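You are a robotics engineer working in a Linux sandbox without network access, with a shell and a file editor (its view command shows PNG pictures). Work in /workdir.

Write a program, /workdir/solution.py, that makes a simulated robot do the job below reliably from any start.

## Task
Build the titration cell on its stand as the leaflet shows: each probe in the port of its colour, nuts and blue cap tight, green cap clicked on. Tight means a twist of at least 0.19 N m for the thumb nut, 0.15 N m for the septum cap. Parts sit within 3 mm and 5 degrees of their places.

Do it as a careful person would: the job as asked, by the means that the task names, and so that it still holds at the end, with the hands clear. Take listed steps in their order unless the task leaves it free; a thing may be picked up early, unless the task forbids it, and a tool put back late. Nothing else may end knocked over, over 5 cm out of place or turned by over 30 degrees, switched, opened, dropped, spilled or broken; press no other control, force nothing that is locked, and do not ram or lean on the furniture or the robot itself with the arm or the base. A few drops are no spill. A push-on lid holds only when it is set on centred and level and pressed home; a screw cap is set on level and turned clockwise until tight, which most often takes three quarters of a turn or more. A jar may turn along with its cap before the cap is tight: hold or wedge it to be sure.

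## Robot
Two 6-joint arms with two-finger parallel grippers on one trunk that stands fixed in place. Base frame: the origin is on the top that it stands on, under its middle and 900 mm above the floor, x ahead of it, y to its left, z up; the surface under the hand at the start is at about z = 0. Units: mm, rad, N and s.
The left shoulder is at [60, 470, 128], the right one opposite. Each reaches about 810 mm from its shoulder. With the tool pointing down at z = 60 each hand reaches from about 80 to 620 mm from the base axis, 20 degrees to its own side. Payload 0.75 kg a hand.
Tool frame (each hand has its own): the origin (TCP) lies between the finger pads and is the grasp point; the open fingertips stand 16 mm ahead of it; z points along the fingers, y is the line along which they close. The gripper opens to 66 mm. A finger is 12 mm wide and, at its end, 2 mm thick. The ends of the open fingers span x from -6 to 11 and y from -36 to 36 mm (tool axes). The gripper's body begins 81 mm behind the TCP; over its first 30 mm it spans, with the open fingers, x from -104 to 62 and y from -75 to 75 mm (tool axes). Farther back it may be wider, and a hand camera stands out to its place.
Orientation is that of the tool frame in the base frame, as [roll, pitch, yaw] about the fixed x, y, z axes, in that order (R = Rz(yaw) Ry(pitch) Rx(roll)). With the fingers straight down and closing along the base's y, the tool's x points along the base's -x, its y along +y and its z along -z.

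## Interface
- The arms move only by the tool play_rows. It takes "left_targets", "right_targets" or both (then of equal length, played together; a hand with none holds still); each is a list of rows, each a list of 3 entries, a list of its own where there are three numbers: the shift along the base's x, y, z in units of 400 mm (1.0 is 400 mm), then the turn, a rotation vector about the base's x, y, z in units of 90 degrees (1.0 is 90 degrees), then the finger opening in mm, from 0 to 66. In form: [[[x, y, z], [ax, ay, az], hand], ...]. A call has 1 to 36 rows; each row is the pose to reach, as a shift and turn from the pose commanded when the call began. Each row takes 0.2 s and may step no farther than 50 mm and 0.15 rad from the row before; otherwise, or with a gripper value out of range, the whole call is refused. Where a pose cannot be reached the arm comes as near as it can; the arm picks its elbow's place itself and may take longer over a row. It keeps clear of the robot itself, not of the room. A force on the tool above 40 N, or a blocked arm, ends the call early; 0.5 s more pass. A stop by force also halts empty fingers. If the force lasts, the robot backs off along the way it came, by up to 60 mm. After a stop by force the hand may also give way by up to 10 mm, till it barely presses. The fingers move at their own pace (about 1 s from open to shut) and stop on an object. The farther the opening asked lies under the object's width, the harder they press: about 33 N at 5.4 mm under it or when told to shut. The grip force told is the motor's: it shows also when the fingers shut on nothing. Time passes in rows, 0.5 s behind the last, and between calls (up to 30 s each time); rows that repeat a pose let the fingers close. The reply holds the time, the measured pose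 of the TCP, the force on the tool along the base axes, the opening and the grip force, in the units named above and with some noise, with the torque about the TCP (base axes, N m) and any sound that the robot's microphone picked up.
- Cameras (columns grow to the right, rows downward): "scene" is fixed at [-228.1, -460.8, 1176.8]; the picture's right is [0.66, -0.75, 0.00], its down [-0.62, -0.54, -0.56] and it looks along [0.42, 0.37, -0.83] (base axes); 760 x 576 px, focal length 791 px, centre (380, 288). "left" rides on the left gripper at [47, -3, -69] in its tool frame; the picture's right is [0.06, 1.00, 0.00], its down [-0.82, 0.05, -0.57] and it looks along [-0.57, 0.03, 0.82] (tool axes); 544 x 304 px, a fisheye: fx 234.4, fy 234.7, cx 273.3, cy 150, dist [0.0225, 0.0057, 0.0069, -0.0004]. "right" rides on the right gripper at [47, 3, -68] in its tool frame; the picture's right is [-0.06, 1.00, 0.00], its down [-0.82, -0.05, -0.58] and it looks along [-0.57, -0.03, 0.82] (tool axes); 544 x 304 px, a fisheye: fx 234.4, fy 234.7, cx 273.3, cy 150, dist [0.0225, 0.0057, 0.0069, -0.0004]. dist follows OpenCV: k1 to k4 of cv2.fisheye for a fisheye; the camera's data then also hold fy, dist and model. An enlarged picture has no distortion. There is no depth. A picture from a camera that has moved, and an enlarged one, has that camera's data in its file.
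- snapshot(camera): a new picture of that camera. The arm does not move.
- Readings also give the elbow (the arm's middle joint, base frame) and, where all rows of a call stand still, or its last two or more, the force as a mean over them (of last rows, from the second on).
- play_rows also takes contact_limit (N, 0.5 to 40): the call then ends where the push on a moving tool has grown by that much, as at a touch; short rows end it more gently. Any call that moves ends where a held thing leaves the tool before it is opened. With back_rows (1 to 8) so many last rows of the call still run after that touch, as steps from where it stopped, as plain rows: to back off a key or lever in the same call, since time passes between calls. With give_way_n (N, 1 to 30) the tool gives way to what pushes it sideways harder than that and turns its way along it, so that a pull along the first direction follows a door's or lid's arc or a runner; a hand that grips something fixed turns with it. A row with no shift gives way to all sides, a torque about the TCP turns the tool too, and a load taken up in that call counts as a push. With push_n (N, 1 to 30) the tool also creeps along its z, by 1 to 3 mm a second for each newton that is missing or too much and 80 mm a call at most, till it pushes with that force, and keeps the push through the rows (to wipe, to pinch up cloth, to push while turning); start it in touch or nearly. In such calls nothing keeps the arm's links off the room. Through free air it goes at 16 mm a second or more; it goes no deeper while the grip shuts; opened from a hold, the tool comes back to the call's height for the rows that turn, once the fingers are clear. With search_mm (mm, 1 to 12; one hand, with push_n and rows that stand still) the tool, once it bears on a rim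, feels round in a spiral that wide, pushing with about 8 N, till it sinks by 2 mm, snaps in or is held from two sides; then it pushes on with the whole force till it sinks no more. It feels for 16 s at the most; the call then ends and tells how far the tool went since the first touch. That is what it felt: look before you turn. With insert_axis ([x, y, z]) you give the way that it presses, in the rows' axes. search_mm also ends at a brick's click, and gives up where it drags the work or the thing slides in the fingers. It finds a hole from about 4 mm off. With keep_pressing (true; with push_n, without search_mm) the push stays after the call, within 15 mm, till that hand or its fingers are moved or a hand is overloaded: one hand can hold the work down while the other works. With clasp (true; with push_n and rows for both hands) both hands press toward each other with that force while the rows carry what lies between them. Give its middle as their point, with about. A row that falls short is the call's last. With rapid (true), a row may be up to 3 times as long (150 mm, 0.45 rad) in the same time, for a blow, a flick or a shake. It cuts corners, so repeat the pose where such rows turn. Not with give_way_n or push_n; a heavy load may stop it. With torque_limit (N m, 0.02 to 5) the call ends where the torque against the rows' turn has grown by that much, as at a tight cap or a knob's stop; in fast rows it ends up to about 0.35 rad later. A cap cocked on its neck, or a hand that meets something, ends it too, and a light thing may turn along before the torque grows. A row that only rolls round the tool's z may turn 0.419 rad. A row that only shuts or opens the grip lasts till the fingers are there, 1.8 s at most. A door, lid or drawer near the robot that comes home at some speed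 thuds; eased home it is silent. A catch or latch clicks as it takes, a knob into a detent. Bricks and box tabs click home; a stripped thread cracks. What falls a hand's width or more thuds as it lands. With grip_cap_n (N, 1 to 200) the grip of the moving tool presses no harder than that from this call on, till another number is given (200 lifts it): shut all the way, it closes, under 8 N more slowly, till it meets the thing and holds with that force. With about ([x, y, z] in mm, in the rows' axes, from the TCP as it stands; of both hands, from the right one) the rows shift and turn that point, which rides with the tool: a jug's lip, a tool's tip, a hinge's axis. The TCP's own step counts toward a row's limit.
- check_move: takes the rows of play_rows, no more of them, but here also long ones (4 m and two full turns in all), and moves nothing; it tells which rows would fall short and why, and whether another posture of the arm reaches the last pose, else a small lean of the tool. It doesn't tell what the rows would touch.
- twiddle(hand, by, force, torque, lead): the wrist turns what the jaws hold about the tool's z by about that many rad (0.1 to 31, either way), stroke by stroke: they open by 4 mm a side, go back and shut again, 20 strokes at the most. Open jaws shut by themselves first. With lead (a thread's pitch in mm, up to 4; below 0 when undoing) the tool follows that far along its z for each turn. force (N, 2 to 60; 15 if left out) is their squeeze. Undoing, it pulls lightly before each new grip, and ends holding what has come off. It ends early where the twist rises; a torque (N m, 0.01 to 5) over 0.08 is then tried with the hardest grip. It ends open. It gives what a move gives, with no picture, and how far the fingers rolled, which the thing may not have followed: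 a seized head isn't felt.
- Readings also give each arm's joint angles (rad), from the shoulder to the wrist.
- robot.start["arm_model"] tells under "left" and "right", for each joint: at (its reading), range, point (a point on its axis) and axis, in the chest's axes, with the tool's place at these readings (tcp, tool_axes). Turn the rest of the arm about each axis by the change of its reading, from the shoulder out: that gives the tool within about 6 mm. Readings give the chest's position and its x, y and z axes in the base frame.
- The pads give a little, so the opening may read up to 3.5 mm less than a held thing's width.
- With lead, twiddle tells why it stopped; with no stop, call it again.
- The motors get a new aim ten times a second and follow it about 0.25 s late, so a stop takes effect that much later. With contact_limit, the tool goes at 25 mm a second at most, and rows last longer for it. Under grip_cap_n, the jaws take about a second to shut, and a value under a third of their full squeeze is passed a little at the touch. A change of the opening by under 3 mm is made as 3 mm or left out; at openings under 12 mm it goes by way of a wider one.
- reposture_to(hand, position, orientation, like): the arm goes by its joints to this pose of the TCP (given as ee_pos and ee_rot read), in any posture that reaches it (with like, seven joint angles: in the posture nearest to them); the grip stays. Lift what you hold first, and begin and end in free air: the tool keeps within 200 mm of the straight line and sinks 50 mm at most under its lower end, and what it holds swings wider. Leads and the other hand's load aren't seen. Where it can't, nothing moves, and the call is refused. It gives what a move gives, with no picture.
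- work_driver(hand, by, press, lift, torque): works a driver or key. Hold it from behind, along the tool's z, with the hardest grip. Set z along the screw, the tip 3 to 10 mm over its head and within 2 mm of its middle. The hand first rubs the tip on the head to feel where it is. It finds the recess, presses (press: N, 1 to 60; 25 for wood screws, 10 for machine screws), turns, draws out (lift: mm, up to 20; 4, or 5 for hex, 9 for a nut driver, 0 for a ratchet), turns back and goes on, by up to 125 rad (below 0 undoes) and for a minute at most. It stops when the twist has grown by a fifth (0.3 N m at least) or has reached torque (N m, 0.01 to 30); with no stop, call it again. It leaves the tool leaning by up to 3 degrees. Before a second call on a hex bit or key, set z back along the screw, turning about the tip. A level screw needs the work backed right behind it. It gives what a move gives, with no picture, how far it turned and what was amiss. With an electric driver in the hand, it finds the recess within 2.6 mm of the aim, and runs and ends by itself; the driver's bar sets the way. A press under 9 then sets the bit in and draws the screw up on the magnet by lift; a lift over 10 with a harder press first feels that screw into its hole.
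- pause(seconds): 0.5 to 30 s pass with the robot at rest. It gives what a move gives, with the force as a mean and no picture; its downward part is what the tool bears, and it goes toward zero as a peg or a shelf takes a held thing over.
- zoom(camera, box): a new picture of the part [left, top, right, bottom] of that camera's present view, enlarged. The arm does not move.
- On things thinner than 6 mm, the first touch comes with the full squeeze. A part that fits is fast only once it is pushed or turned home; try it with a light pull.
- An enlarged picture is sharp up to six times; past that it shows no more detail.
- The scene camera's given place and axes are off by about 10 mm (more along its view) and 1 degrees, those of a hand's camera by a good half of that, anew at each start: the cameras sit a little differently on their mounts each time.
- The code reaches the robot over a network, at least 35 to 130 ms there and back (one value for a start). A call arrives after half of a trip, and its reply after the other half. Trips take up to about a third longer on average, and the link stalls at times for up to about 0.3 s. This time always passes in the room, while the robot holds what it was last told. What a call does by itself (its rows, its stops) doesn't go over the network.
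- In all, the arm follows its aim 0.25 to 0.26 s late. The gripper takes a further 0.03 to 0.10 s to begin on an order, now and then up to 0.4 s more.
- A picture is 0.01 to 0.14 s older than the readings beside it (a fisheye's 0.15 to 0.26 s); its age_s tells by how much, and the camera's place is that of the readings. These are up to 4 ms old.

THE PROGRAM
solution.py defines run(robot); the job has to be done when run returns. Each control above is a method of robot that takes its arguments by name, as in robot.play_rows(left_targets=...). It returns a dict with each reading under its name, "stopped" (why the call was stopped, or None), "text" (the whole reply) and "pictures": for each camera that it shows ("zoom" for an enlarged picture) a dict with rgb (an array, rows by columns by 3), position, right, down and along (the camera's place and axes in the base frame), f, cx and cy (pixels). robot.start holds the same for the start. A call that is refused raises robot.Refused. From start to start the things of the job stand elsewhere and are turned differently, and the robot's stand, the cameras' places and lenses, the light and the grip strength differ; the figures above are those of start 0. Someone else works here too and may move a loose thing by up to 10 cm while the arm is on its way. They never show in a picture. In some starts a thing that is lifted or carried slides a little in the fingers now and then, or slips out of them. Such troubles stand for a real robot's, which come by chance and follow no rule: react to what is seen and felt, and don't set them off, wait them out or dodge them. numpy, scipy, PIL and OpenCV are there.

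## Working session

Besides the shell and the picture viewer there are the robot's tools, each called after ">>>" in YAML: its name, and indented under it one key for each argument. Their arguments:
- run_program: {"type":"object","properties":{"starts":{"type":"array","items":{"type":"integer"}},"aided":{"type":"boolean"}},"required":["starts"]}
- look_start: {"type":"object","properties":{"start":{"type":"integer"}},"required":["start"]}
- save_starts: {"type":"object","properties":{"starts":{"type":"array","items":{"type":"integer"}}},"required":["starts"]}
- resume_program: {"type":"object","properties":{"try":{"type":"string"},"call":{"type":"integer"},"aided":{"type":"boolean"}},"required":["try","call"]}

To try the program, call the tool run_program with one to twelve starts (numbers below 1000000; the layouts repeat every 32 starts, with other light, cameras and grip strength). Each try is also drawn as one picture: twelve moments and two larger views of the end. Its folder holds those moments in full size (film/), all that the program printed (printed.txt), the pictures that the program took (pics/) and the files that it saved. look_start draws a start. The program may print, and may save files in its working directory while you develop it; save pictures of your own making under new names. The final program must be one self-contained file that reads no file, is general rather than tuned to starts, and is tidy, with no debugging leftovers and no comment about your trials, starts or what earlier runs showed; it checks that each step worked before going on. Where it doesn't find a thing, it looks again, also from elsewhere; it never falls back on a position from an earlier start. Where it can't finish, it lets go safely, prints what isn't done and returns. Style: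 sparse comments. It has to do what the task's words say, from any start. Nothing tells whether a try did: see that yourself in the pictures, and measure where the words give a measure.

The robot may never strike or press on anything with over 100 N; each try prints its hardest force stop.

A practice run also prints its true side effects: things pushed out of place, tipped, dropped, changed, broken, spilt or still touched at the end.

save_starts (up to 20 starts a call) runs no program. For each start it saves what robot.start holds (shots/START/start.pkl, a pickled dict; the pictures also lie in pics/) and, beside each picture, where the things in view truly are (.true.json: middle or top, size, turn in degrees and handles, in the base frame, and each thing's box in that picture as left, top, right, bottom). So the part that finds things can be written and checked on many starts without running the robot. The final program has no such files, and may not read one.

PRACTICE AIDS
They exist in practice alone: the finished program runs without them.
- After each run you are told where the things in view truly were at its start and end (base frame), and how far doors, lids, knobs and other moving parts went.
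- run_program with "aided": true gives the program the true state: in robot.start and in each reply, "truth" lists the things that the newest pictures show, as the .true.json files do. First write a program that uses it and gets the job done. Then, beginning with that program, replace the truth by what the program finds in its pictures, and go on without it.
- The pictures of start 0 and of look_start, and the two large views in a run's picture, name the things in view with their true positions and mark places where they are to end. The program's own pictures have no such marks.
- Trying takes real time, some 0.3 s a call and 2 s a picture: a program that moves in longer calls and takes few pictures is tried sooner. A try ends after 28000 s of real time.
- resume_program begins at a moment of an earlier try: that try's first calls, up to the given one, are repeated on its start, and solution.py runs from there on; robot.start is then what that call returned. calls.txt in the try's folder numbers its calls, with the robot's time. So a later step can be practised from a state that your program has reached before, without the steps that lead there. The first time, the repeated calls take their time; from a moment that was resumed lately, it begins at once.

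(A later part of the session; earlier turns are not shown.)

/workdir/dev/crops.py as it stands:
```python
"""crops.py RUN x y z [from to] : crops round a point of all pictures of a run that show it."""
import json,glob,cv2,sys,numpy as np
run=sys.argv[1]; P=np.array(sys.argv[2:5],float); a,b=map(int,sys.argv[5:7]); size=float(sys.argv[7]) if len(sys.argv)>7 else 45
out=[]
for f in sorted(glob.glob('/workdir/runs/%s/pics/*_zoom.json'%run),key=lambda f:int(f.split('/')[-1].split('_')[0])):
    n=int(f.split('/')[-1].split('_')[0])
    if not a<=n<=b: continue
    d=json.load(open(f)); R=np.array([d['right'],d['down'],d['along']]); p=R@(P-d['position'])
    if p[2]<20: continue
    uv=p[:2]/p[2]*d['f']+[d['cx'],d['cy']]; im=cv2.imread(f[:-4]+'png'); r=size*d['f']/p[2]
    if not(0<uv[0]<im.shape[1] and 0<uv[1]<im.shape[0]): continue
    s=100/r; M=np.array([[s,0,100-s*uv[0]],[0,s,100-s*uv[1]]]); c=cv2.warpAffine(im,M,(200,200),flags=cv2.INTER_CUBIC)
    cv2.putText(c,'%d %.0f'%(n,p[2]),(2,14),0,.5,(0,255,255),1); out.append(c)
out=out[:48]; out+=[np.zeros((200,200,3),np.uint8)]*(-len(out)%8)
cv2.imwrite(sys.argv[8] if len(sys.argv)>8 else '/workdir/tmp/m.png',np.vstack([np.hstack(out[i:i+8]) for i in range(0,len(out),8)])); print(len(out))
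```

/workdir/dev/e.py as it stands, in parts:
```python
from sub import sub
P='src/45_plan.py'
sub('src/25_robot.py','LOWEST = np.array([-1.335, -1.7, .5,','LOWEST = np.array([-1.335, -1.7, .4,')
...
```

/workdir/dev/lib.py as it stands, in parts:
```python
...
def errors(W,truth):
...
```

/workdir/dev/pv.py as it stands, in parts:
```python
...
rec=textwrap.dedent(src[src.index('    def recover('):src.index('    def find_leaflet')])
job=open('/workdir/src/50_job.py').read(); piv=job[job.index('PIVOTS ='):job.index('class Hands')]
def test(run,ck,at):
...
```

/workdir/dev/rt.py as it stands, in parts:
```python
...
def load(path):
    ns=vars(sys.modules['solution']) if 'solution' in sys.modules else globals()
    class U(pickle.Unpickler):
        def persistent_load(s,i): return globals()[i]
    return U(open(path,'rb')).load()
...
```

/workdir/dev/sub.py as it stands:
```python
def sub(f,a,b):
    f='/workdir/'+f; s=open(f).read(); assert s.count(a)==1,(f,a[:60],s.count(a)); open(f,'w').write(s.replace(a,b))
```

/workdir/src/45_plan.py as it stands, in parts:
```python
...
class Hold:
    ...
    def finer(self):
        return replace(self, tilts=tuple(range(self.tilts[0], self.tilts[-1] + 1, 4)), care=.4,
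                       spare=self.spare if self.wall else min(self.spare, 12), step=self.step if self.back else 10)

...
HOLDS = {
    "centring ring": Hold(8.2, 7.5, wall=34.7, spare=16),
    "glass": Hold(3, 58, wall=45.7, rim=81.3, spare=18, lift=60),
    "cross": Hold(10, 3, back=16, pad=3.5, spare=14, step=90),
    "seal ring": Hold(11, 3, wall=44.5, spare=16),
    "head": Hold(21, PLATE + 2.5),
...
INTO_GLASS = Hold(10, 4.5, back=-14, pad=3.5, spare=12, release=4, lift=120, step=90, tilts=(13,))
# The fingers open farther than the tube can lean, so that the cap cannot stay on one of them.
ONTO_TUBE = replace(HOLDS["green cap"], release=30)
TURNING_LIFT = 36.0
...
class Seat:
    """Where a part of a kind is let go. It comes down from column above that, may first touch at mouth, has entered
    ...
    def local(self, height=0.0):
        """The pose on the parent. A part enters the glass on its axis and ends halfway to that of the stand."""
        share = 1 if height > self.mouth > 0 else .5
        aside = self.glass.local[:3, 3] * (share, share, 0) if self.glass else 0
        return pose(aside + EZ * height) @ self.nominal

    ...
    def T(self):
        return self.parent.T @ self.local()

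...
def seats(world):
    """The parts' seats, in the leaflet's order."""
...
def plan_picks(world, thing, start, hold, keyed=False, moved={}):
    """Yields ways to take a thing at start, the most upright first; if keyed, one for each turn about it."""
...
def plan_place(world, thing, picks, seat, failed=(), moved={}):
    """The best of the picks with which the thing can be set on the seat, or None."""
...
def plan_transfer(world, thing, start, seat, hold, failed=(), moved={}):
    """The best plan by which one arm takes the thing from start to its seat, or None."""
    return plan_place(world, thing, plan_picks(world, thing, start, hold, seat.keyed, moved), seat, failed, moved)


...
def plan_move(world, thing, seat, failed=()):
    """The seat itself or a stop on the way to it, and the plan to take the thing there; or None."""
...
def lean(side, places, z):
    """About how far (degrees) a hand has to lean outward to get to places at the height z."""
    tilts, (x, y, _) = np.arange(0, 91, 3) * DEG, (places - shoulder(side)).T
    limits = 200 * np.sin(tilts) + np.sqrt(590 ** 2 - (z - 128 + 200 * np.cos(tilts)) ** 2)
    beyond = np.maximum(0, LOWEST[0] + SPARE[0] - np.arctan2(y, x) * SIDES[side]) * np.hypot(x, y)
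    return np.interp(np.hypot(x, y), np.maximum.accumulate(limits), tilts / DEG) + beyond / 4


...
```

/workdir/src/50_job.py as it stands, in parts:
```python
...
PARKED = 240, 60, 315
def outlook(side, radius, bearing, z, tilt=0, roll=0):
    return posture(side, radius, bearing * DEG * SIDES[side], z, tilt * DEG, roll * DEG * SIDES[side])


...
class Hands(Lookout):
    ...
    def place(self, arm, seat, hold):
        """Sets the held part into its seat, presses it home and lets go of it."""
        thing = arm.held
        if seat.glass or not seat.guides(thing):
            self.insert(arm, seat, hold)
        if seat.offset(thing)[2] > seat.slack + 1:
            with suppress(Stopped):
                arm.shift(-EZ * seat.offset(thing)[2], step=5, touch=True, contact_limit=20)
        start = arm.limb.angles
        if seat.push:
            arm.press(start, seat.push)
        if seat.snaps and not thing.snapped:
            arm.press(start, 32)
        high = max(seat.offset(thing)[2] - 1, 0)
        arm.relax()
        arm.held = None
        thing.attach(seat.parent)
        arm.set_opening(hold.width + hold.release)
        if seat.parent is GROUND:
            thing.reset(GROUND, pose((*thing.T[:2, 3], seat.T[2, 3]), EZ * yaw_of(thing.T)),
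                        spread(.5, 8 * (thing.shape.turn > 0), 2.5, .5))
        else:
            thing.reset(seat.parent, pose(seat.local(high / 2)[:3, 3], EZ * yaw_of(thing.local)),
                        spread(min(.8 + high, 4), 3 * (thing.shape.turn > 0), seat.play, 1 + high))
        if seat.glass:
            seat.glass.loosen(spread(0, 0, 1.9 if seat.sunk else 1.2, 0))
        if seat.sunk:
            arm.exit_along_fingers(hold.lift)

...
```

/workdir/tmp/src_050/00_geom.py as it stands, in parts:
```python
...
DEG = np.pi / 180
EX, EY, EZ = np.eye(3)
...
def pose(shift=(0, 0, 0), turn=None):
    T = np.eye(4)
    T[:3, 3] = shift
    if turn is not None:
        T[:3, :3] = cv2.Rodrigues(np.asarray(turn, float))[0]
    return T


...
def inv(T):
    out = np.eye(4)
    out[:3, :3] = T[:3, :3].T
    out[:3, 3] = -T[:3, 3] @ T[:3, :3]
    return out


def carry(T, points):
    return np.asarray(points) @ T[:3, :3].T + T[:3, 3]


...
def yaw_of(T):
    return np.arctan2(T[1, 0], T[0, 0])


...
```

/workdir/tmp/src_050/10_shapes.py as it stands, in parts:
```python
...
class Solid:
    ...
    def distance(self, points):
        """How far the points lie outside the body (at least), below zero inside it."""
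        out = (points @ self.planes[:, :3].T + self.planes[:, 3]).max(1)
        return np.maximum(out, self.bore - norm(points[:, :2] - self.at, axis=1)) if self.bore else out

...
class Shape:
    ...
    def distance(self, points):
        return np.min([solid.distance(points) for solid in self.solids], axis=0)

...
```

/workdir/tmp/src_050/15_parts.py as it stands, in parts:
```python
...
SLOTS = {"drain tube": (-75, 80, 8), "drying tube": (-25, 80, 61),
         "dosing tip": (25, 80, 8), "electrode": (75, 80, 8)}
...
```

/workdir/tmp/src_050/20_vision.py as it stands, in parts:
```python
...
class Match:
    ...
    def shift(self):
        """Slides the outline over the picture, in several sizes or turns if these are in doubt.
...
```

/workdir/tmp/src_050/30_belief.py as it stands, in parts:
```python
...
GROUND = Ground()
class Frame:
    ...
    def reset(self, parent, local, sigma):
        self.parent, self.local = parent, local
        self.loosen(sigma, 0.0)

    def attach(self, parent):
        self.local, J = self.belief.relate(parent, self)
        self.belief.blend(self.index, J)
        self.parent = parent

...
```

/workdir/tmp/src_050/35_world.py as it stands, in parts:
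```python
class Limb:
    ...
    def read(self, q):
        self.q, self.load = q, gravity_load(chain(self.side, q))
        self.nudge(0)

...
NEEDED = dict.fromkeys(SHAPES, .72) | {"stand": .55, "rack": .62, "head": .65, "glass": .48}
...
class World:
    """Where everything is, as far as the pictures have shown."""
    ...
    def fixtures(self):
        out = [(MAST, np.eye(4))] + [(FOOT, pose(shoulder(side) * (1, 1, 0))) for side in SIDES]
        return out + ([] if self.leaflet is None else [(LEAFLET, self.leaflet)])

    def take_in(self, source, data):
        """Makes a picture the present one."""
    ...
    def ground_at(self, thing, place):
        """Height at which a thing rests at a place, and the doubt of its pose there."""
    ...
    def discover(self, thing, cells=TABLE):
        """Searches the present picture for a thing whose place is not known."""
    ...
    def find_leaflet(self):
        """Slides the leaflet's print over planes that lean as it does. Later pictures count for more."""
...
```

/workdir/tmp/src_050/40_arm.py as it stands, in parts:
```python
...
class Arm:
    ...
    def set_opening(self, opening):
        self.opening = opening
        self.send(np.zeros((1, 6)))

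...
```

>>> resume_program:
  try: "050_start312"
  call: 724
  aided: true

```text
start 312: the program ran to its end; ended at 1370 s after 16 calls; force stops 0; side effects: none; picture: runs/053_start312/film.png
truly, at the start (base frame, mm): cell stirrer stand middle [317.0, 150.0, 77.0], turned -90.0 degrees; centring ring middle [369.0, 318.0, 8.0], turned 34.0 degrees; glass titration cell middle [216.0, 343.0, 41.0], turned 49.0 degrees; stirring cross middle [242.0, -95.0, 10.0], turned 0.0 degrees; seal ring middle [220.0, 478.0, 6.0], turned -89.0 degrees; cell head middle [385.0, 594.0, 16.0], turned -45.0 degrees; rubber septum middle [457.0, 197.0, 7.0], turned -35.0 degrees; drying tube middle [398.0, -94.0, 101.0], turned -98.0 degrees; platinum electrode middle [384.0, -193.0, 67.0], turned -98.0 degrees; dosing tip middle [391.0, -144.0, 63.0], turned -98.0 degrees; drain tube middle [406.0, -45.0, 63.0], turned -98.0 degrees; thumb nut middle [478.0, -228.0, 9.0], turned -11.0 degrees; thumb nut middle [476.0, 42.0, 9.0], turned -132.0 degrees; thumb nut middle [504.0, -104.0, 9.0], turned 165.0 degrees; septum cap middle [371.0, -292.0, 11.0], turned -138.0 degrees; vent cap middle [306.0, -34.0, 14.0], turned -96.0 degrees
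truly, at the end (base frame, mm): cell stirrer stand middle [315.0, 152.0, 77.0], turned -90.0 degrees; centring ring middle [316.0, 151.0, 46.0], turned 6.0 degrees; glass titration cell middle [316.0, 151.0, 79.0], turned 32.0 degrees; stirring cross middle [317.0, 152.0, 48.0], turned -22.0 degrees; seal ring middle [316.0, 151.0, 119.0], turned -158.0 degrees; cell head middle [328.0, 151.0, 141.0], turned -90.0 degrees; rubber septum middle [316.0, 152.0, 157.0], turned -65.0 degrees; drying tube middle [337.0, 173.0, 166.0], turned -101.0 degrees; platinum electrode middle [337.0, 130.0, 132.0], turned -164.0 degrees; dosing tip middle [294.0, 173.0, 128.0], turned -77.0 degrees; drain tube middle [295.0, 130.0, 128.0], turned -27.0 degrees; thumb nut middle [283.0, 95.0, 147.0], turned -139.0 degrees; thumb nut middle [381.0, 152.0, 148.0], turned -150.0 degrees; thumb nut middle [282.0, 209.0, 148.0], turned -43.0 degrees; septum cap middle [316.0, 151.0, 156.0], turned 118.0 degrees; vent cap middle [337.0, 173.0, 207.0], turned -93.0 degrees
(0, 0, 30) [327.3, 168.5, 216.7] [-0.3, -0.6, 0.6] 29.6  [([336.0, 174.0, 208.0], 1)]
(0, 0, 30) [327.3, 168.4, 216.8] [0.4, -0.1, -0.8] 29.6  [([336.0, 174.0, 208.0], 1)]
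(0, 0, 54.8) [327.7, 168.8, 216.9] [-0.9, 1.7, -2.4] 54.7  [([345.0, 183.0, 211.0], 10)]
(-5, 0, 54.8) [328.6, 167.8, 215.0] [2.3, -2.4, 2.3] 54.7  [([337.0, 173.0, 207.0], 0)]
(-5, 0, 54.8) [328.6, 168.0, 210.1] [2.3, -2.5, 3.6] 54.7  [([337.0, 173.0, 207.0], 0)]
(-5, 0, 54.8) [328.8, 167.5, 207.6] [2.6, -0.7, 2.7] 54.7  [([337.0, 173.0, 207.0], 0)]
(14, 0, 54.8) [327.4, 169.4, 215.0] [-3.0, 3.3, -2.7] 54.7  [([337.0, 173.0, 207.0], 0)]
(40, 0, 54.8) [327.5, 169.5, 256.4] [-4.8, 5.0, -4.4] 54.7  [([337.0, 173.0, 207.0], 0)]
```

```bash
cd /workdir; cp tmp/solution_050.py solution.py
```

```text
(no output)
```

```bash
cd /workdir; cat > tmp/ed.py <<'E'
from sub import sub
sub('src/50_job.py', """        thing.attach(seat.parent)
        arm.set_opening(hold.width + hold.release)
""", """        thing.attach(seat.parent)
        if seat.snaps:
            # The cap can cling to one finger and lift its tube out; a short stroke down strips it off.
            arm.set_opening(hold.width + 5)
            arm.shift(-EZ * 6, step=3)
        arm.set_opening(hold.width + hold.release)
""")
sub('src/45_plan.py', """# The fingers open farther than the tube can lean, so that the cap cannot stay on one of them.
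""", """# The fingers open farther than the tube can lean.
""")
E
cd dev; PYTHONPATH=. python ../tmp/ed.py; cat lib.py | head -20; cat > z313.py <<'E'
from dry import *
import json
def pic(f):
    d=json.load(open(f[:-4]+'.json')); d['rgb']=cv2.imread(f)[...,::-1].copy(); return d
W=World(); fs=sorted(glob.glob('../runs/050_start313/pics/*_scene.png'),key=lambda f:int(f.split('/')[-1].split('_')[0]))
W.take_in('scene',pic(fs[1])); 
for h,l in W.limbs.items(): l.read(outlook(h,*PARKED))
W.find_leaflet(); print(W.leaflet[:2,3],yaw_of(W.leaflet)/DEG,W.leaflet_score)
for k in('rack','stand'): print(k,W.discover(W[k]),W[k].T[:2,3],yaw_of(W[k].T)/DEG)
R0=W['rack'].T
f=[f for f in fs if int(f.split('/')[-1].split('_')[0])>1000][0]; W.take_in('scene',pic(f)); W['rack'].known=False
for k in SLOTS: W[k].attach(GROUND); W[k].known=False
NEEDED['rack']=.3; print(W.discover(W['rack']),W['rack'].T[:2,3],yaw_of(W['rack'].T)/DEG)
pickle.dump((W.leaflet,R0,W['rack'].T),open('../tmp/z313.pkl','wb'))
E
python z313.py
```

```text
import glob,pickle,sys,json,time,os
sys.path.insert(0,'/workdir')
from mont import mont
for _f in sorted(glob.glob('/workdir/src/[0-8]*.py')): exec(compile(open(_f).read(),_f,'exec'))
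np.set_printoptions(suppress=True, precision=2, linewidth=170)
NAMES={'cell stirrer stand':'stand','centring ring':'centring ring','glass titration cell':'glass','stirring cross':'cross','seal ring':'seal ring','cell head':'head','rubber septum':'septum','drying tube':'drying tube','platinum electrode':'electrode','dosing tip':'dosing tip','drain tube':'drain tube','thumb nut':'nut','septum cap':'blue cap','vent cap':'green cap','probe holder':'rack'}
def true_pose(t):
    T=pose([*t['centre'][:2],t['centre'][2]-t['size'][2]/2 if t['tilt'] else t['foot_top_z'][0]],EZ*t['yaw']*DEG)
    if t['name']=='cell head': T=T@pose([0,-11.5,0])
    return T
def dec(rec):
    d=dict(rec); d['rgb']=cv2.imdecode(rec['png'],1)[...,::-1].copy(); return d
def overlay(rgb,ms,k=1,crop=None,size=360):
    img=np.ascontiguousarray(rgb[...,::-1]); o=np.zeros(2)
    if crop is not None:
        uv=crop.picture.project(crop.T,crop.points,crop.normals)[0]; c=(uv.min(0)+uv.max(0))/2; h=np.ptp(uv,axis=0).max()*.62+4
        k=size/2/h; o=c-h
        img=cv2.warpAffine(img,np.array([[k,0,-k*o[0]],[0,k,-k*o[1]]]),(size,size),flags=cv2.INTER_CUBIC)
    elif k!=1: img=cv2.warpAffine(img,np.array([[k,0,0],[0,k,0.]]),(int(img.shape[1]*k),int(img.shape[0]*k)),flags=cv2.INTER_CUBIC)
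    for m in ms:
[346.06 -39.81] 96.0 0.8390226
rack True [566.25  92.66] 89.35913377925648
stand True [ 691.67 -163.62] -165.48584025399626
True [516.23  14.97] 91.72607430262802
```

```bash
cd /workdir/dev; cat > z313b.py <<'E'
from dry import *
import dry
leaf,R0,R1=pickle.load(open('../tmp/z313.pkl','rb'))
def build(cap,seed=0):
    W=World(); W.leaflet=leaf; rng=np.random.default_rng(seed)
    for h,l in W.limbs.items():
        if seed: l.errors[:6]=rng.normal(0,1,6)*l.DOUBT[:6]
        l.read(outlook(h,*PARKED))
    W['stand'].reset(GROUND,pose((479,-280,0),EZ*-122*DEG),0.); W['rack'].reset(GROUND,R1,0.)
    S=seats(W)
    for s in S[:-1]:
        t=next(t for t in W.things if t.kind==s.kind and not t.fitted); t.reset(s.parent,s.local(),0.)
    W['green cap'].reset(GROUND,pose((*cap,0)),0.)
    for t in W.things: t.known=True
    return W,S[-1]
nm=lambda p:p and '%s%d%s c%.0f'%(p.side[0],p.slope,'*'*(p.hold.care<1),p.cost)
if __name__=='__main__':
  for seed in(0,1,2):
    W,seat=build((380,237),seed); th=W['green cap']; failed=[]; rng=np.random.default_rng(seed)
    for i in range(5):
        t0=time.time(); m=plan_move(W,th,seat,failed)
        if not m: print('none'); break
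        print(seed,th.T[:2,3],'->',m[0].T[:3,3],nm(m[1]),'direct',nm(plan_transfer(W,th,m[0].T,seat,seat.hold)),nm(plan_transfer(W,th,m[0].T,seat,seat.hold.finer())),'%.1fs'%(time.time()-t0))
        if m[0] is seat: break
        failed.append(m[1]); th.reset(GROUND,pose(rng.normal(0,2,3)*(1,1,0))@m[0].T,0.)
E
python z313b.py; python crops.py 050_start313 45 175 10 980 1060 170 /workdir/tmp/m.png
```

```text
0 [380. 237.] -> [372.  16.   0.] l0 c7 direct None None 14.6s
0 [372.25  15.74] -> [ 292. -352.    0.] r32* c71 direct r0 c2 r0* c2 8.9s
0 [ 292.21 -353.07] -> [ 508.23 -273.25  196.4 ] r0 c2 direct r12 c12 r8* c9 0.1s
1 [380. 237.] -> [372.  16.   0.] l0 c7 direct None None 15.2s
1 [372.69  17.64] -> [ 292. -352.    0.] r38* c76 direct r0 c2 r0* c2 9.3s
1 [ 289.39 -350.19] -> [ 508.23 -273.25  196.4 ] r0 c3 direct r12 c12 r8* c9 0.1s
2 [380. 237.] -> [372.  16.   0.] l0 c7 direct None None 15.9s
2 [372.38  14.95] -> [ 292. -352.    0.] r32* c69 direct r0 c2 r0* c2 9.3s
2 [ 287.12 -348.4 ] -> [ 508.23 -273.25  196.4 ] r0 c3 direct r12 c12 r8* c9 0.1s
16
```

View /workdir/tmp/m.png

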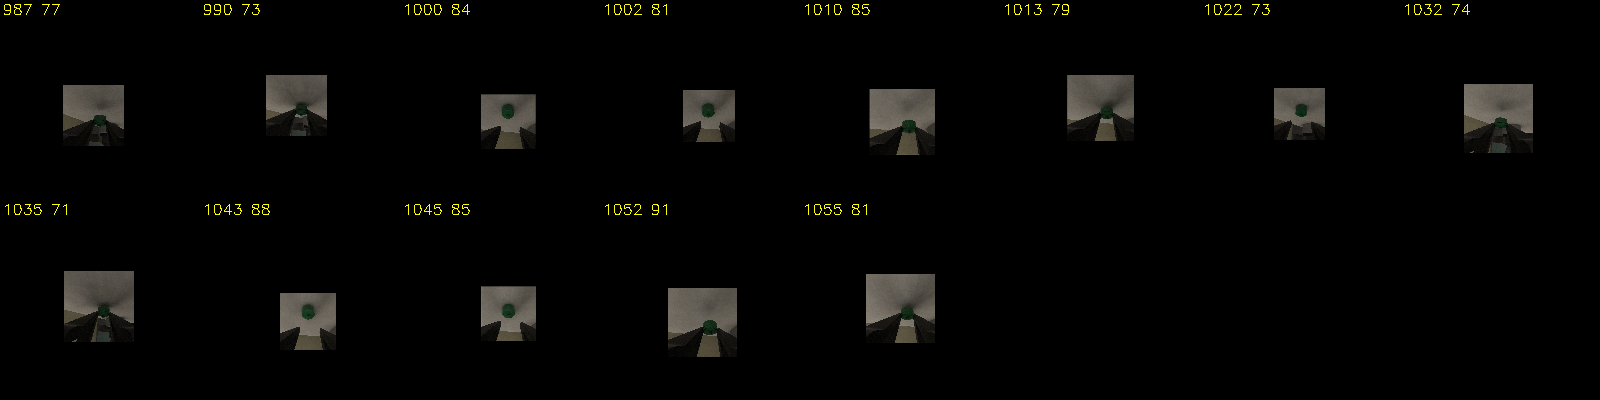

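```bash
cd /workdir/dev; python - <<'E'
import json,glob,numpy as np
np.set_printoptions(suppress=True,precision=0)
fs=sorted(glob.glob('../runs/050_start313/pics/*_zoom.json'),key=lambda f:int(f.split('/')[-1].split('_')[0]))
out=[]
for f in fs:
    d=json.load(open(f)); n=int(f.split('/')[-1].split('_')[0]); P=np.array(d['position'])
    if P[2]<80 and n<960: out.append('%d:%s'%(n,P))
print(*out)
E
cat > z313c.py <<'E'
from z313b import *
import z313b
from multiprocessing import Pool
def one(R):
    z313b.R1=R; W,seat=build((380,237)); th=W['green cap']; hold=HOLDS['green cap']; out=''
    picks=[p for p in plan_picks(W,th,th.T,hold) if p.side=='left'][:8]
    bodies = W.fixtures() + [(t.shape, t.T) for t in W.things if t.known and t is not th]
    for x in range(20,660,32):
        out+='%4d '%x
        for y in range(192,-193,-24):
            p=np.array([x,y,9.]); gap=min(so.distance(carry(inv(T),p+EZ*np.array([[0],[55]]))).min() for sh,T in bodies for so in sh.solids if so.high[2]>5)-12.4
            h=W.ground_at(th,p)[0]
            if gap<15 or h==2: out+=' ##'; continue
            stop=Seat(th.kind,GROUND,pose((x,y,h)),column=70,push=0)
            l=plan_place(W,th,picks,stop); r=l and plan_transfer(W,th,stop.T,seat,seat.hold); f=l and not r and plan_transfer(W,th,stop.T,seat,seat.hold.finer())
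            out+=' '+('L' if l else '.')+('R' if r else 'r' if f else '.')
        out+='\n'
    return out
a,b=Pool(2).map(one,[R1,R0])
for u,v in zip(a.split('\n'),b.split('\n')): print(u,'  |',v)
E
time python z313c.py
```

```text
214:[563. 331.  67.] 226:[426.  -2.  67.] 296:[ 639. -395.   72.] 347:[ 389. -105.   76.] 413:[366.  74.  79.] 426:[421. -16.  70.] 523:[423. -16.  72.] 758:[533. -37.  80.] 760:[532. -40.  65.] 770:[  65. -234.   68.] 773:[  74. -230.   46.] 785:[  85. -220.   58.]
  20  L. L. L. .. .. ## ## ## ## ## ## ## .. .. .. .. ..   |   20  L. L. L. .. .. ## ## ## ## ## ## ## .. .. .. .. ..
  52  L. L. .. .. .. .. ## ## ## ## ## .. .. .. .. .. ..   |   52  L. L. .. .. .. .. ## ## ## ## ## .. .. .. .. .. ..
  84  L. L. L. .. .. .. .. .. .. .. .. .. .. .. .. .. ..   |   84  L. L. L. .. .. .. .. .. .. .. .. .. .. .. .. .. ..
 116  L. ## ## ## ## ## ## .. .. .. .. .. .. .. .. .. ..   |  116  L. ## ## ## ## ## ## .. .. .. .. .. .. .. .. .. ..
 148  L. ## ## ## ## ## ## ## ## ## ## ## ## ## ## ## ##   |  148  L. ## ## ## ## ## ## ## ## ## ## ## ## ## ## ## ##
 180  L. ## ## ## ## ## ## ## ## ## ## ## ## ## ## ## ##   |  180  L. ## ## ## ## ## ## ## ## ## ## ## ## ## ## ## ##
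 212  L. ## ## ## ## ## ## ## ## ## ## ## ## ## ## ## ##   |  212  L. ## ## ## ## ## ## ## ## ## ## ## ## ## ## ## ##
 244  L. ## ## ## ## ## ## ## ## ## ## ## ## ## ## ## ##   |  244  L. ## ## ## ## ## ## ## ## ## ## ## ## ## ## ## ##
 276  ## ## ## ## ## ## ## ## ## ## ## ## ## ## ## ## ##   |  276  ## ## ## ## ## ## ## ## ## ## ## ## ## ## ## ## ##
 308  ## ## ## ## ## ## ## ## ## ## ## ## ## ## ## ## ##   |  308  ## ## ## ## ## ## ## ## ## ## ## ## ## ## ## ## ##
 340  ## ## ## ## ## ## ## ## ## ## ## ## ## ## ## ## ##   |  340  ## ## ## ## ## ## ## ## ## ## ## ## ## ## ## ## ##
 372  L. L. L. L. L. L. L. L. ## ## ## ## ## ## ## ## ##   |  372  L. L. L. L. L. L. L. L. ## ## ## ## ## ## ## ## ##
 404  L. L. ## ## ## ## ## ## ## ## ## ## ## ## .. .. ##   |  404  L. L. L. L. L. L. L. L. Lr LR LR LR LR LR .. .. ##
 436  L. L. ## ## ## ## ## ## ## ## ## ## ## ## .. ## ##   |  436  ## ## ## ## ## ## ## ## ## ## ## LR LR LR .. ## ##
 468  L. L. ## ## ## ## ## ## ## ## ## ## ## ## .. ## ##   |  468  ## ## ## ## ## ## ## ## ## ## ## .. .. LR .. ## ##
 500  L. L. ## ## L. L. L. .. .. .. .. .. ## ## .. ## ##   |  500  ## ## ## ## ## ## ## ## ## ## ## .. .. .. .. ## ##
 532  L. L. ## ## L. L. L. L. .. .. .. .. ## ## .. .. ##   |  532  ## ## ## ## ## ## ## ## ## ## ## .. .. .. .. .. ##
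 564  L. L. ## ## L. L. L. Lr Lr .. .. .. ## ## .. .. ..   |  564  L. L. L. L. .. .. .. .. .. ## ## .. .. .. .. .. ..
 596  L. L. ## L. L. L. L. L. Lr Lr .. .. ## ## .. .. ..   |  596  L. L. L. L. L. .. .. .. .. ## ## .. .. .. .. .. ..
 628  L. L. ## ## ## ## ## ## ## ## ## ## ## ## .. .. ..   |  628  L. L. L. L. L. L. L. L. .. ## ## .. .. .. .. .. ..
   | 
real	0m16.406s
user	0m30.594s
sys	0m0.091s
```

```bash
cd /workdir; sed -n '/^def blocking\|^def upright_room/,$p' src/45_plan.py; cat src/90_run.py
```

```text
def upright_room(world, place):
    """By how many mm the better arm can reach past a place with its hand upright above the cell."""
    rooms = []
    for side, limb in world.limbs.items():
        x, y, _ = place - shoulder(side)
        radius, waist = np.hypot(x, y), (np.arctan2(y, x) - limb.errors[0]) * SIDES[side]
        rooms.append(min(524 - radius, radius - 230, (waist - LOWEST[0] - SPARE[0]) * radius))
    return max(rooms)


def site_room(world, T):
    return min(upright_room(world, place) for place in carry(T, np.c_[RODS + [(0, 0)], np.zeros(4)]))


def trail(T, rod, shift, hitch, share=1.0):
    """The stand's pose when one rod has been pulled by shift; the rest swings in behind it, as a trailer does."""
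    ahead = swing(T[:3, :3] @ rod * (1, 1, 0), shift)[2]
    turn = ahead - 2 * np.arctan(np.tan(ahead / 2) * np.exp(-norm(shift) * share / hitch))
    return pose(carry(T, rod) + shift * share, EZ * turn) @ rot(log(T)[:3]) @ pose(-rod)


def pulled(side, foot, shift):
    """The frame of a rod's foot after a pull, turned along with the arm."""
    before = (foot[:3, 3] - shoulder(side)) * (1, 1, 0)
    return pose(foot[:3, 3] + shift, swing(before, before + shift))


def plan_pull(world, rod, shift, moved={}):
    """How to pull a rod by shift, or else by a part of it: that part and the plan, in the frame of the rod's foot."""
    stand = world["stand"]
    foot, shift = pose(carry(stand.T, rod)), shift / np.ceil(norm(shift) / LONGEST_PULL)
    parts = [shift] + [shift * share for share in (.6, .35) if share * norm(shift) > 40]
    for care, part in product((1, .4), parts):
        ends, plans = [trail(stand.T, rod, part, hitch) for hitch in HITCHES], []
        for side in SIDES:
            rooms = [Room(world, side, {**moved, stand: T}) for T in (stand.T, *ends)]
            end, space = pulled(side, foot, part), (ROD.opening, ROD.lift, care, True)
            for tilt in ROD.tilts:
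                grips = [grip for grip in ROD.grips(tilt) if world.limbs[side].allows(solve_joints(side, foot @ grip))
                         and all(room.stance([end @ grip], *space) for room in rooms[1:])]
                stance = rooms[0].stance([foot @ grip for grip in grips], *space)
                if stance:
                    plans.append(Plan(tilt + stance.cost, side, ROD, tilt, grips[stance.index]))
                    break
        if plans:
            return part, min(plans, key=lambda plan: plan.cost)


def pick_cost(world, thing, moved={}):
    holds = HOLDS[thing.kind], HOLDS[thing.kind].cramped(thing.shape)
    return next((plan.cost + 40 * (hold.care < 1) for hold in holds
                 for plan in plan_picks(world, thing, thing.T, hold, moved=moved)), 999)


class Sweep:
    """Tells what the stand or the rack would run into on its way over the table."""

    def __init__(self, world, thing):
        self.foot = thing.shape.solids[0]
        self.parts = [t for t in world.things if t.known and t.parent is GROUND and t.kind in HOLDS]
        self.fixed = Room(world, "left", dict.fromkeys(self.parts + world.group(thing)))
        outline = self.foot.surface(14) * (1, 1, 0)
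        self.outline = outline[(abs(outline) > self.foot.high - 10).any(1) & (abs(outline).max(1) > 70)] + EZ * 2
        self.start, self.at_first = thing.T[:3, 3], self.gap(thing.T)

    def gap(self, T):
        return self.fixed.gap(carry(T, self.outline), 0, 15, floor=False)

    def is_free(self, poses):
        return all(self.gap(T) >= min(12, self.at_first - 3 + norm(T[:3, 3] - self.start) / 15) for T in poses)

    def blocking(self, poses):
        """The parts in the way; the first pose is the final one, round which they need room to be picked."""
        return [t for t in self.parts if min(self.foot.distance(carry(inv(T) @ t.T, t.shape.corners) * (1, 1, 0)).min()
                                             - 14 * (k < 2) for k, T in enumerate(poses)) < 8]


def lean(side, places, z):
    """About how far (degrees) a hand has to lean outward to get to places at the height z."""
    tilts, (x, y, _) = np.arange(0, 91, 3) * DEG, (places - shoulder(side)).T
    limits = 200 * np.sin(tilts) + np.sqrt(590 ** 2 - (z - 128 + 200 * np.cos(tilts)) ** 2)
    beyond = np.maximum(0, LOWEST[0] + SPARE[0] - np.arctan2(y, x) * SIDES[side]) * np.hypot(x, y)
    return np.interp(np.hypot(x, y), np.maximum.accumulate(limits), tilts / DEG) + beyond / 4


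def rack_shifts(world, kinds):
    """Shifts of the rack, and a function of the stand's pose that tells how hard the probes are to bring
    from each of them."""
    rack, walls = world["rack"], Room(world, "left", dict.fromkeys(world.things))
    shifts = np.array([(x, y, 0.0) for x in range(-160, 161, 16) for y in range(-288, 289, 16)])
    outline = carry(rack.T, Sweep(world, rack).outline)
    shifts = shifts[[not shift.any() or walls.gap(outline + shift, 0, 15, floor=False) > 12 for shift in shifts]]
    leans = np.array([[lean(side, world[kind].middle + shifts, 200) for kind in kinds] for side in SIDES])
    effort = 6 * shifts.any(1) + .02 * norm(shifts, axis=1)

    def costs(T):
        ports = carry(T, [(*PORTS[kind], 0) for kind in kinds])
        worst = np.maximum(leans, [lean(side, ports, 270)[:, None] for side in SIDES]).min(0).max(0)
        apart = norm(np.maximum(abs(carry(inv(rack.T), T[:3, 3] - shifts)[:, :2]) - (125, 110), 0), axis=1)
        return np.maximum(worst, 40) + effort + np.maximum(0, 120 - apart) * shifts.any(1) / 2

    return shifts, costs


def plan_drag(world):
    """Where to pull the stand so that an upright hand reaches its threads, and the probes get there; or None."""
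    def strain(T):
        room = site_room(world, T)
        return 999 if room < 4 else probe_costs(T).min() + 1.5 * max(0, 24 - room)

    stand, probe_costs = world["stand"], rack_shifts(world, SLOTS)[1]
    sweep, options, best = Sweep(world, stand), [], None
    for at, x, y in product(RODS, range(-420, 201, 15), range(-300, 301, 15)):
        rod, shift = np.array([*at, 0]), np.array([x, y, 0.0])
        if norm(shift) > 25 and angle_between(stand.T[:3, :3] @ rod, shift) < 80 * DEG:
            cost = max(strain(trail(stand.T, rod, shift, hitch)) for hitch in HITCHES) + .04 * norm(shift)
            options.append((cost, rod, shift))
    for cost, rod, shift in sorted(options, key=lambda option: option[0]):
        if cost > (best.cost if best else 300):
            break
        shares = np.linspace(1, 0, int(norm(shift) / 20) + 1, endpoint=False)
        swept = [trail(stand.T, rod, shift, hitch, share) for share in shares for hitch in HITCHES]
        if sweep.is_free(swept):
            blocking = sweep.blocking(swept)
            cost += 4 * len(blocking)
            if (not best or cost < best.cost) and plan_pull(world, rod, shift, dict.fromkeys(blocking)):
                best = Drag(cost, rod, shift, swept, blocking)
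    if best:
        after = {stand: best.swept[0], **dict.fromkeys(best.blocking)}
        best.blocking.extend(t for t in sweep.parts if t not in after
                             and pick_cost(world, t, after) > max(pick_cost(world, t) + 8, 36))
    return best


def plan_bar(world, goal, moved={}):
    """How to hold the rack by its bar so as to slide it to goal, or None."""
    rack = world["rack"]
    for care, tilt, side in product((1, .4), BAR.tilts, SIDES):
        here, there = Room(world, side, moved), Room(world, side, {**moved, rack: goal})
        for x in (0, -50, 50, -94, 94):
            grips = [pose((x, 80, 0)) @ grip for grip in BAR.grips(tilt)]
            grips = [grip for grip in grips if there.stance([goal @ grip], BAR.opening, BAR.lift, care)]
            stance = here.stance([rack.T @ grip for grip in grips], BAR.opening, BAR.lift, care)
            if stance:
                return Plan(tilt + stance.cost, side, BAR, tilt, grips[stance.index])


def plan_slide(world, kinds):
    """Where to slide the rack so that these probes are clearly easier to bring to the stand; or None."""
    rack = world["rack"]
    shifts, costs = rack_shifts(world, kinds)
    sweep, costs = Sweep(world, rack), costs(world["stand"].T)
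    present = costs[~shifts.any(1)][0]
    for i in takewhile(lambda i: present > 50 and costs[i] < present, np.argsort(costs)):
        shares = np.linspace(1, 0, int(norm(shifts[i]) / 20) + 1, endpoint=False)
        swept = [pose(shifts[i] * share) @ rack.T for share in shares]
        if sweep.is_free(swept) and plan_bar(world, swept[0], dict.fromkeys(sweep.blocking(swept))):
            return Drag(costs[i], None, shifts[i], swept, sweep.blocking(swept))
def run(robot):
    job = Job(robot)
    try:
        job.persist(job.survey, 3)
        job.build()
    except (Trouble, robot.Refused) as trouble:
        print("Stopped:", trouble)
    left = job.finish()
    print("Not done: " + ", ".join(left) if left else "The cell is built.")
```

```bash
cd /workdir; awk '{printf "%s:%s:%s ", $1,int($2),substr($4,1,1)}' runs/050_start317/calls.txt | head -c 200; echo; python - <<'E'
import json,glob,numpy as np
np.set_printoptions(suppress=True,precision=0)
fs=sorted(glob.glob('runs/050_start317/pics/*_zoom.json'),key=lambda f:int(f.split('/')[-1].split('_')[0]))
out=[]
for f in fs:
    d=json.load(open(f)); n=int(f.split('/')[-1].split('_')[0]); P=np.array(d['position'])
    if P[2]<300 and n>60: out.append('%d:%d,%d,%d'%(n,*P))
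print(*out)
E
```

```text
1:7:p 2:11:p 3:18:p 4:20:p 5:21:s 6:27:z 7:30:z 8:33:z 9:36:z 10:44:p 11:44:z 12:49:p 13:49:z 14:55:p 15:55:z 16:61:p 17:61:z 18:67:p 19:67:z 20:73:p 21:73:z 22:81:p 23:87:p 24:93:p 25:93:z 26:98:p 27
102:418,272,153 105:417,272,96 112:249,209,247 114:248,211,153 117:248,209,144 123:418,271,151 125:419,269,108 128:420,271,88 136:420,272,149 138:420,271,99 146:280,217,245 148:282,215,152 151:282,216,134 162:280,211,247 164:280,211,247 167:284,213,192 168:284,213,192 170:284,227,182 172:283,227,132 173:283,227,132 174:283,227,132 181:281,223,192 183:278,222,137 184:277,222,137 196:282,215,192 199:207,415,200 201:208,414,173 210:286,211,225 213:285,210,205 229:370,-291,160 232:370,-287,108 240:171,-92,162 242:169,-89,118 245:169,-89,100 259:209,9,199 261:207,5,94 270:231,150,241 272:229,149,205 275:231,151,129 284:203,153,237 288:230,151,238 290:228,148,136 298:304,187,242 300:302,184,208 303:301,186,130 311:318,209,237 314:296,183,241 317:297,184,140 328:227,149,239 330:229,149,207 333:228,150,128 339:200,151,232 342:228,152,239 344:228,151,138 352:229,150,240 354:231,150,205 357:228,150,130 364:205,154,234 367:200,510,156 369:200,510,104 377:217,171,255 380:221,165,217 388:220,164,253 391:496,451,174 393:495,450,124 401:234,159,280 404:235,163,260 414:233,164,281 418:186,119,148 420:183,119,102 428:302,191,261 431:302,190,241 439:311,177,270 441:312,176,254 478:386,128,269 480:173,-85,113 482:174,-83,67 490:194,271,227 494:193,272,209 502:218,243,269 504:217,243,256 541:292,191,269 661:542,-157,115 664:541,-150,96 672:178,-97,121 675:178,-103,85 685:202,25,149 687:205,27,98 696:212,147,259 699:214,147,242 710:218,135,270 712:218,135,256 749:281,69,269 752:217,134,261 754:218,134,251 769:284,72,261 773:311,177,262 775:311,177,248 797:293,142,257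 799:218,242,264 801:217,242,249 827:214,238,261 829:216,135,259 831:219,134,248 843:229,46,257 846:312,-93,125 848:313,-91,71 855:220,210,232 858:220,213,214 868:222,215,228 871:268,37,161 873:269,36,119 880:245,184,279 883:246,184,259 893:245,182,276 895:245,183,268 911:318,126,277 914:246,183,270 916:246,180,263 931:313,177,272 933:389,50,240 935:389,51,187 946:308,173,294 958:387,6,214 960:385,8,194 969:248,228,267 972:248,227,249 979:246,225,267 982:382,-37,213 984:382,-37,162 994:203,233,287 997:203,234,271 1006:199,238,285 1012:376,-219,219 1014:377,-218,170 1022:273,38,294 1025:274,39,275 1034:275,38,295 1040:425,137,158 1042:428,141,111
```

View /workdir/runs/050_start317/film.png

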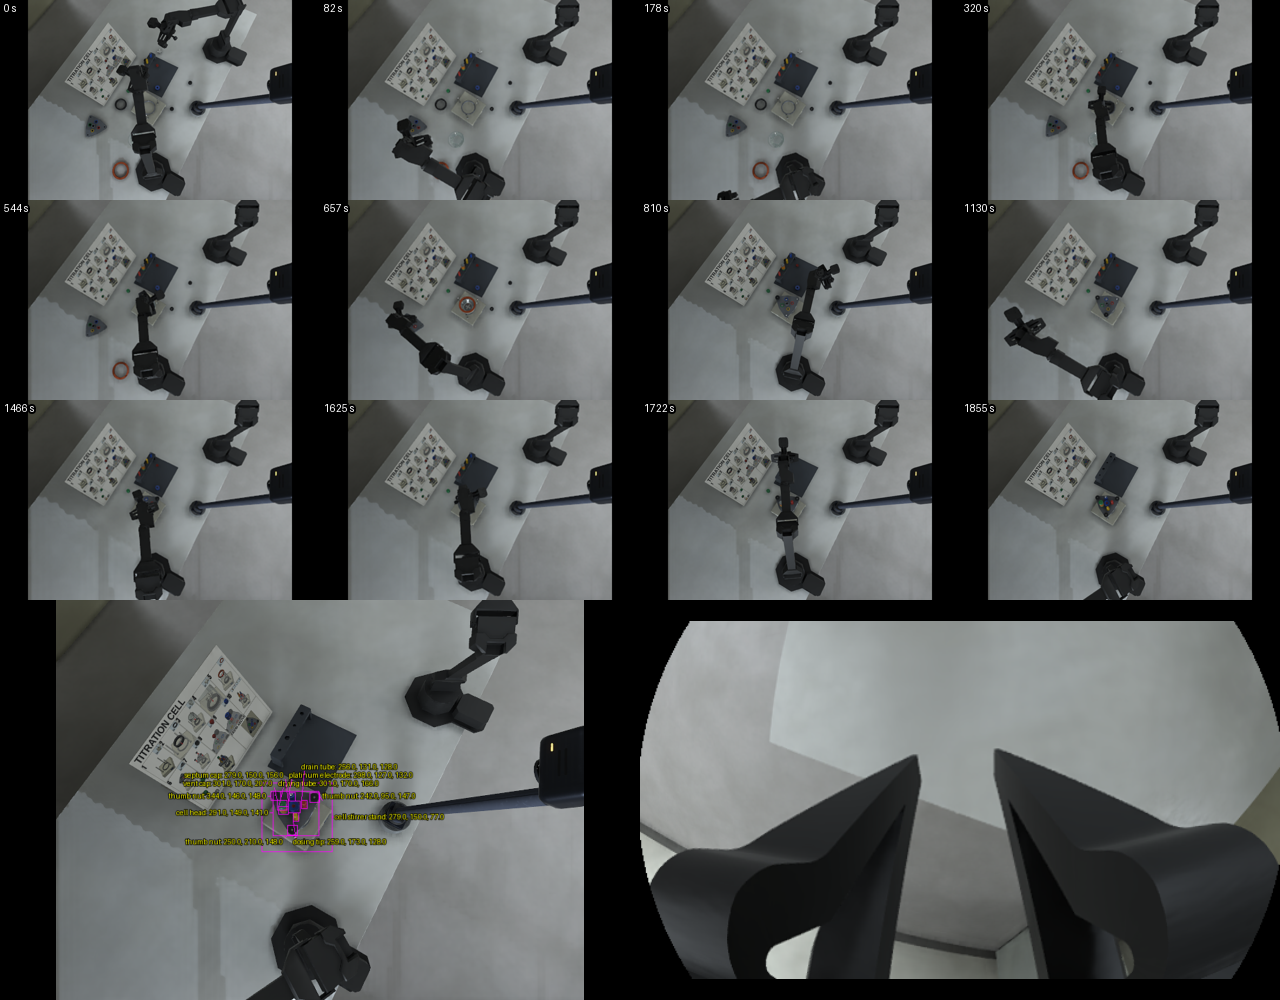

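```bash
cd /workdir; ls; ls src dev tmp | head -150; wc -l src/* solution.py
```

```text
__pycache__
dev
mont.py
pics
runs
shots
solution.py
src
start0
tmp
dev:
a5.py
a6.py
base0.py
build.py
c1.pkl
c1.py
c2.py
c3.pkl
c3.py
cl.py
cmp.py
coll.pkl
coll.py
crops.py
cross.py
cx1.pkl
cx1.py
cx2.py
cx3.py
cx4.py
cx5.py
cx6.py
cx7.py
d1.py
d2.py
d3.py
d4.py
d4pose.py
dims.py
dry.py
e.py
e1.py
e2.py
e3.py
e4.py
e5.py
e6.py
e7.py
e8.py
exp_cap.py
f1.py
fl.py
force0.py
g1.py
g2.py
g3.py
g4.pkl
g4.py
g5.py
g6.py
gl.py
guard.pkl
h1.py
h2.py
h3.py
hx.py
k1.py
lay.py
lay2.py
lg.sh
lib.py
log.py
m0.py
m1.py
m2.py
m3.py
nm1.pkl
nm1.py
nm2.py
p1.py
p2.py
p3.py
p4.py
p5.py
p6.py
p7.py
pk.py
pk2.py
pt.py
pv.py
q1.py
rc.py
rel.py
right.py
rp.py
rt.py
rx.py
s1.py
s2.py
s3.py
s4.py
s5.py
s6.py
scenecams.pkl
slides.py
sm.sh
stack.py
sub.py
sv.py
t1.py
t10.py
t2.py
t3.py
t4.py
t5.py
t6.py
t7.py
t8.py
t9.py
tilts.py
torq.py
tq2.py
tz.py
v1.py
v2.py
v3.py
vis0.py
worlds.pkl
worlds.py
x1.pkl
x1.py
x2.py
x3.py
x4.py
y1.py
y2.py
z313.py
z313b.py
z313c.py

src:
00_geom.py
10_shapes.py
15_parts.py
20_vision.py
25_robot.py
30_belief.py
35_world.py
40_arm.py
45_plan.py
50_job.py
90_run.py

tmp:
a.png
a.txt
a0.png
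a1.png
a10.png
    96 src/00_geom.py
   162 src/10_shapes.py
    90 src/15_parts.py
   172 src/20_vision.py
   130 src/25_robot.py
    89 src/30_belief.py
   417 src/35_world.py
   206 src/40_arm.py
   591 src/45_plan.py
   594 src/50_job.py
     9 src/90_run.py
  2557 solution.py
  5113 total
```

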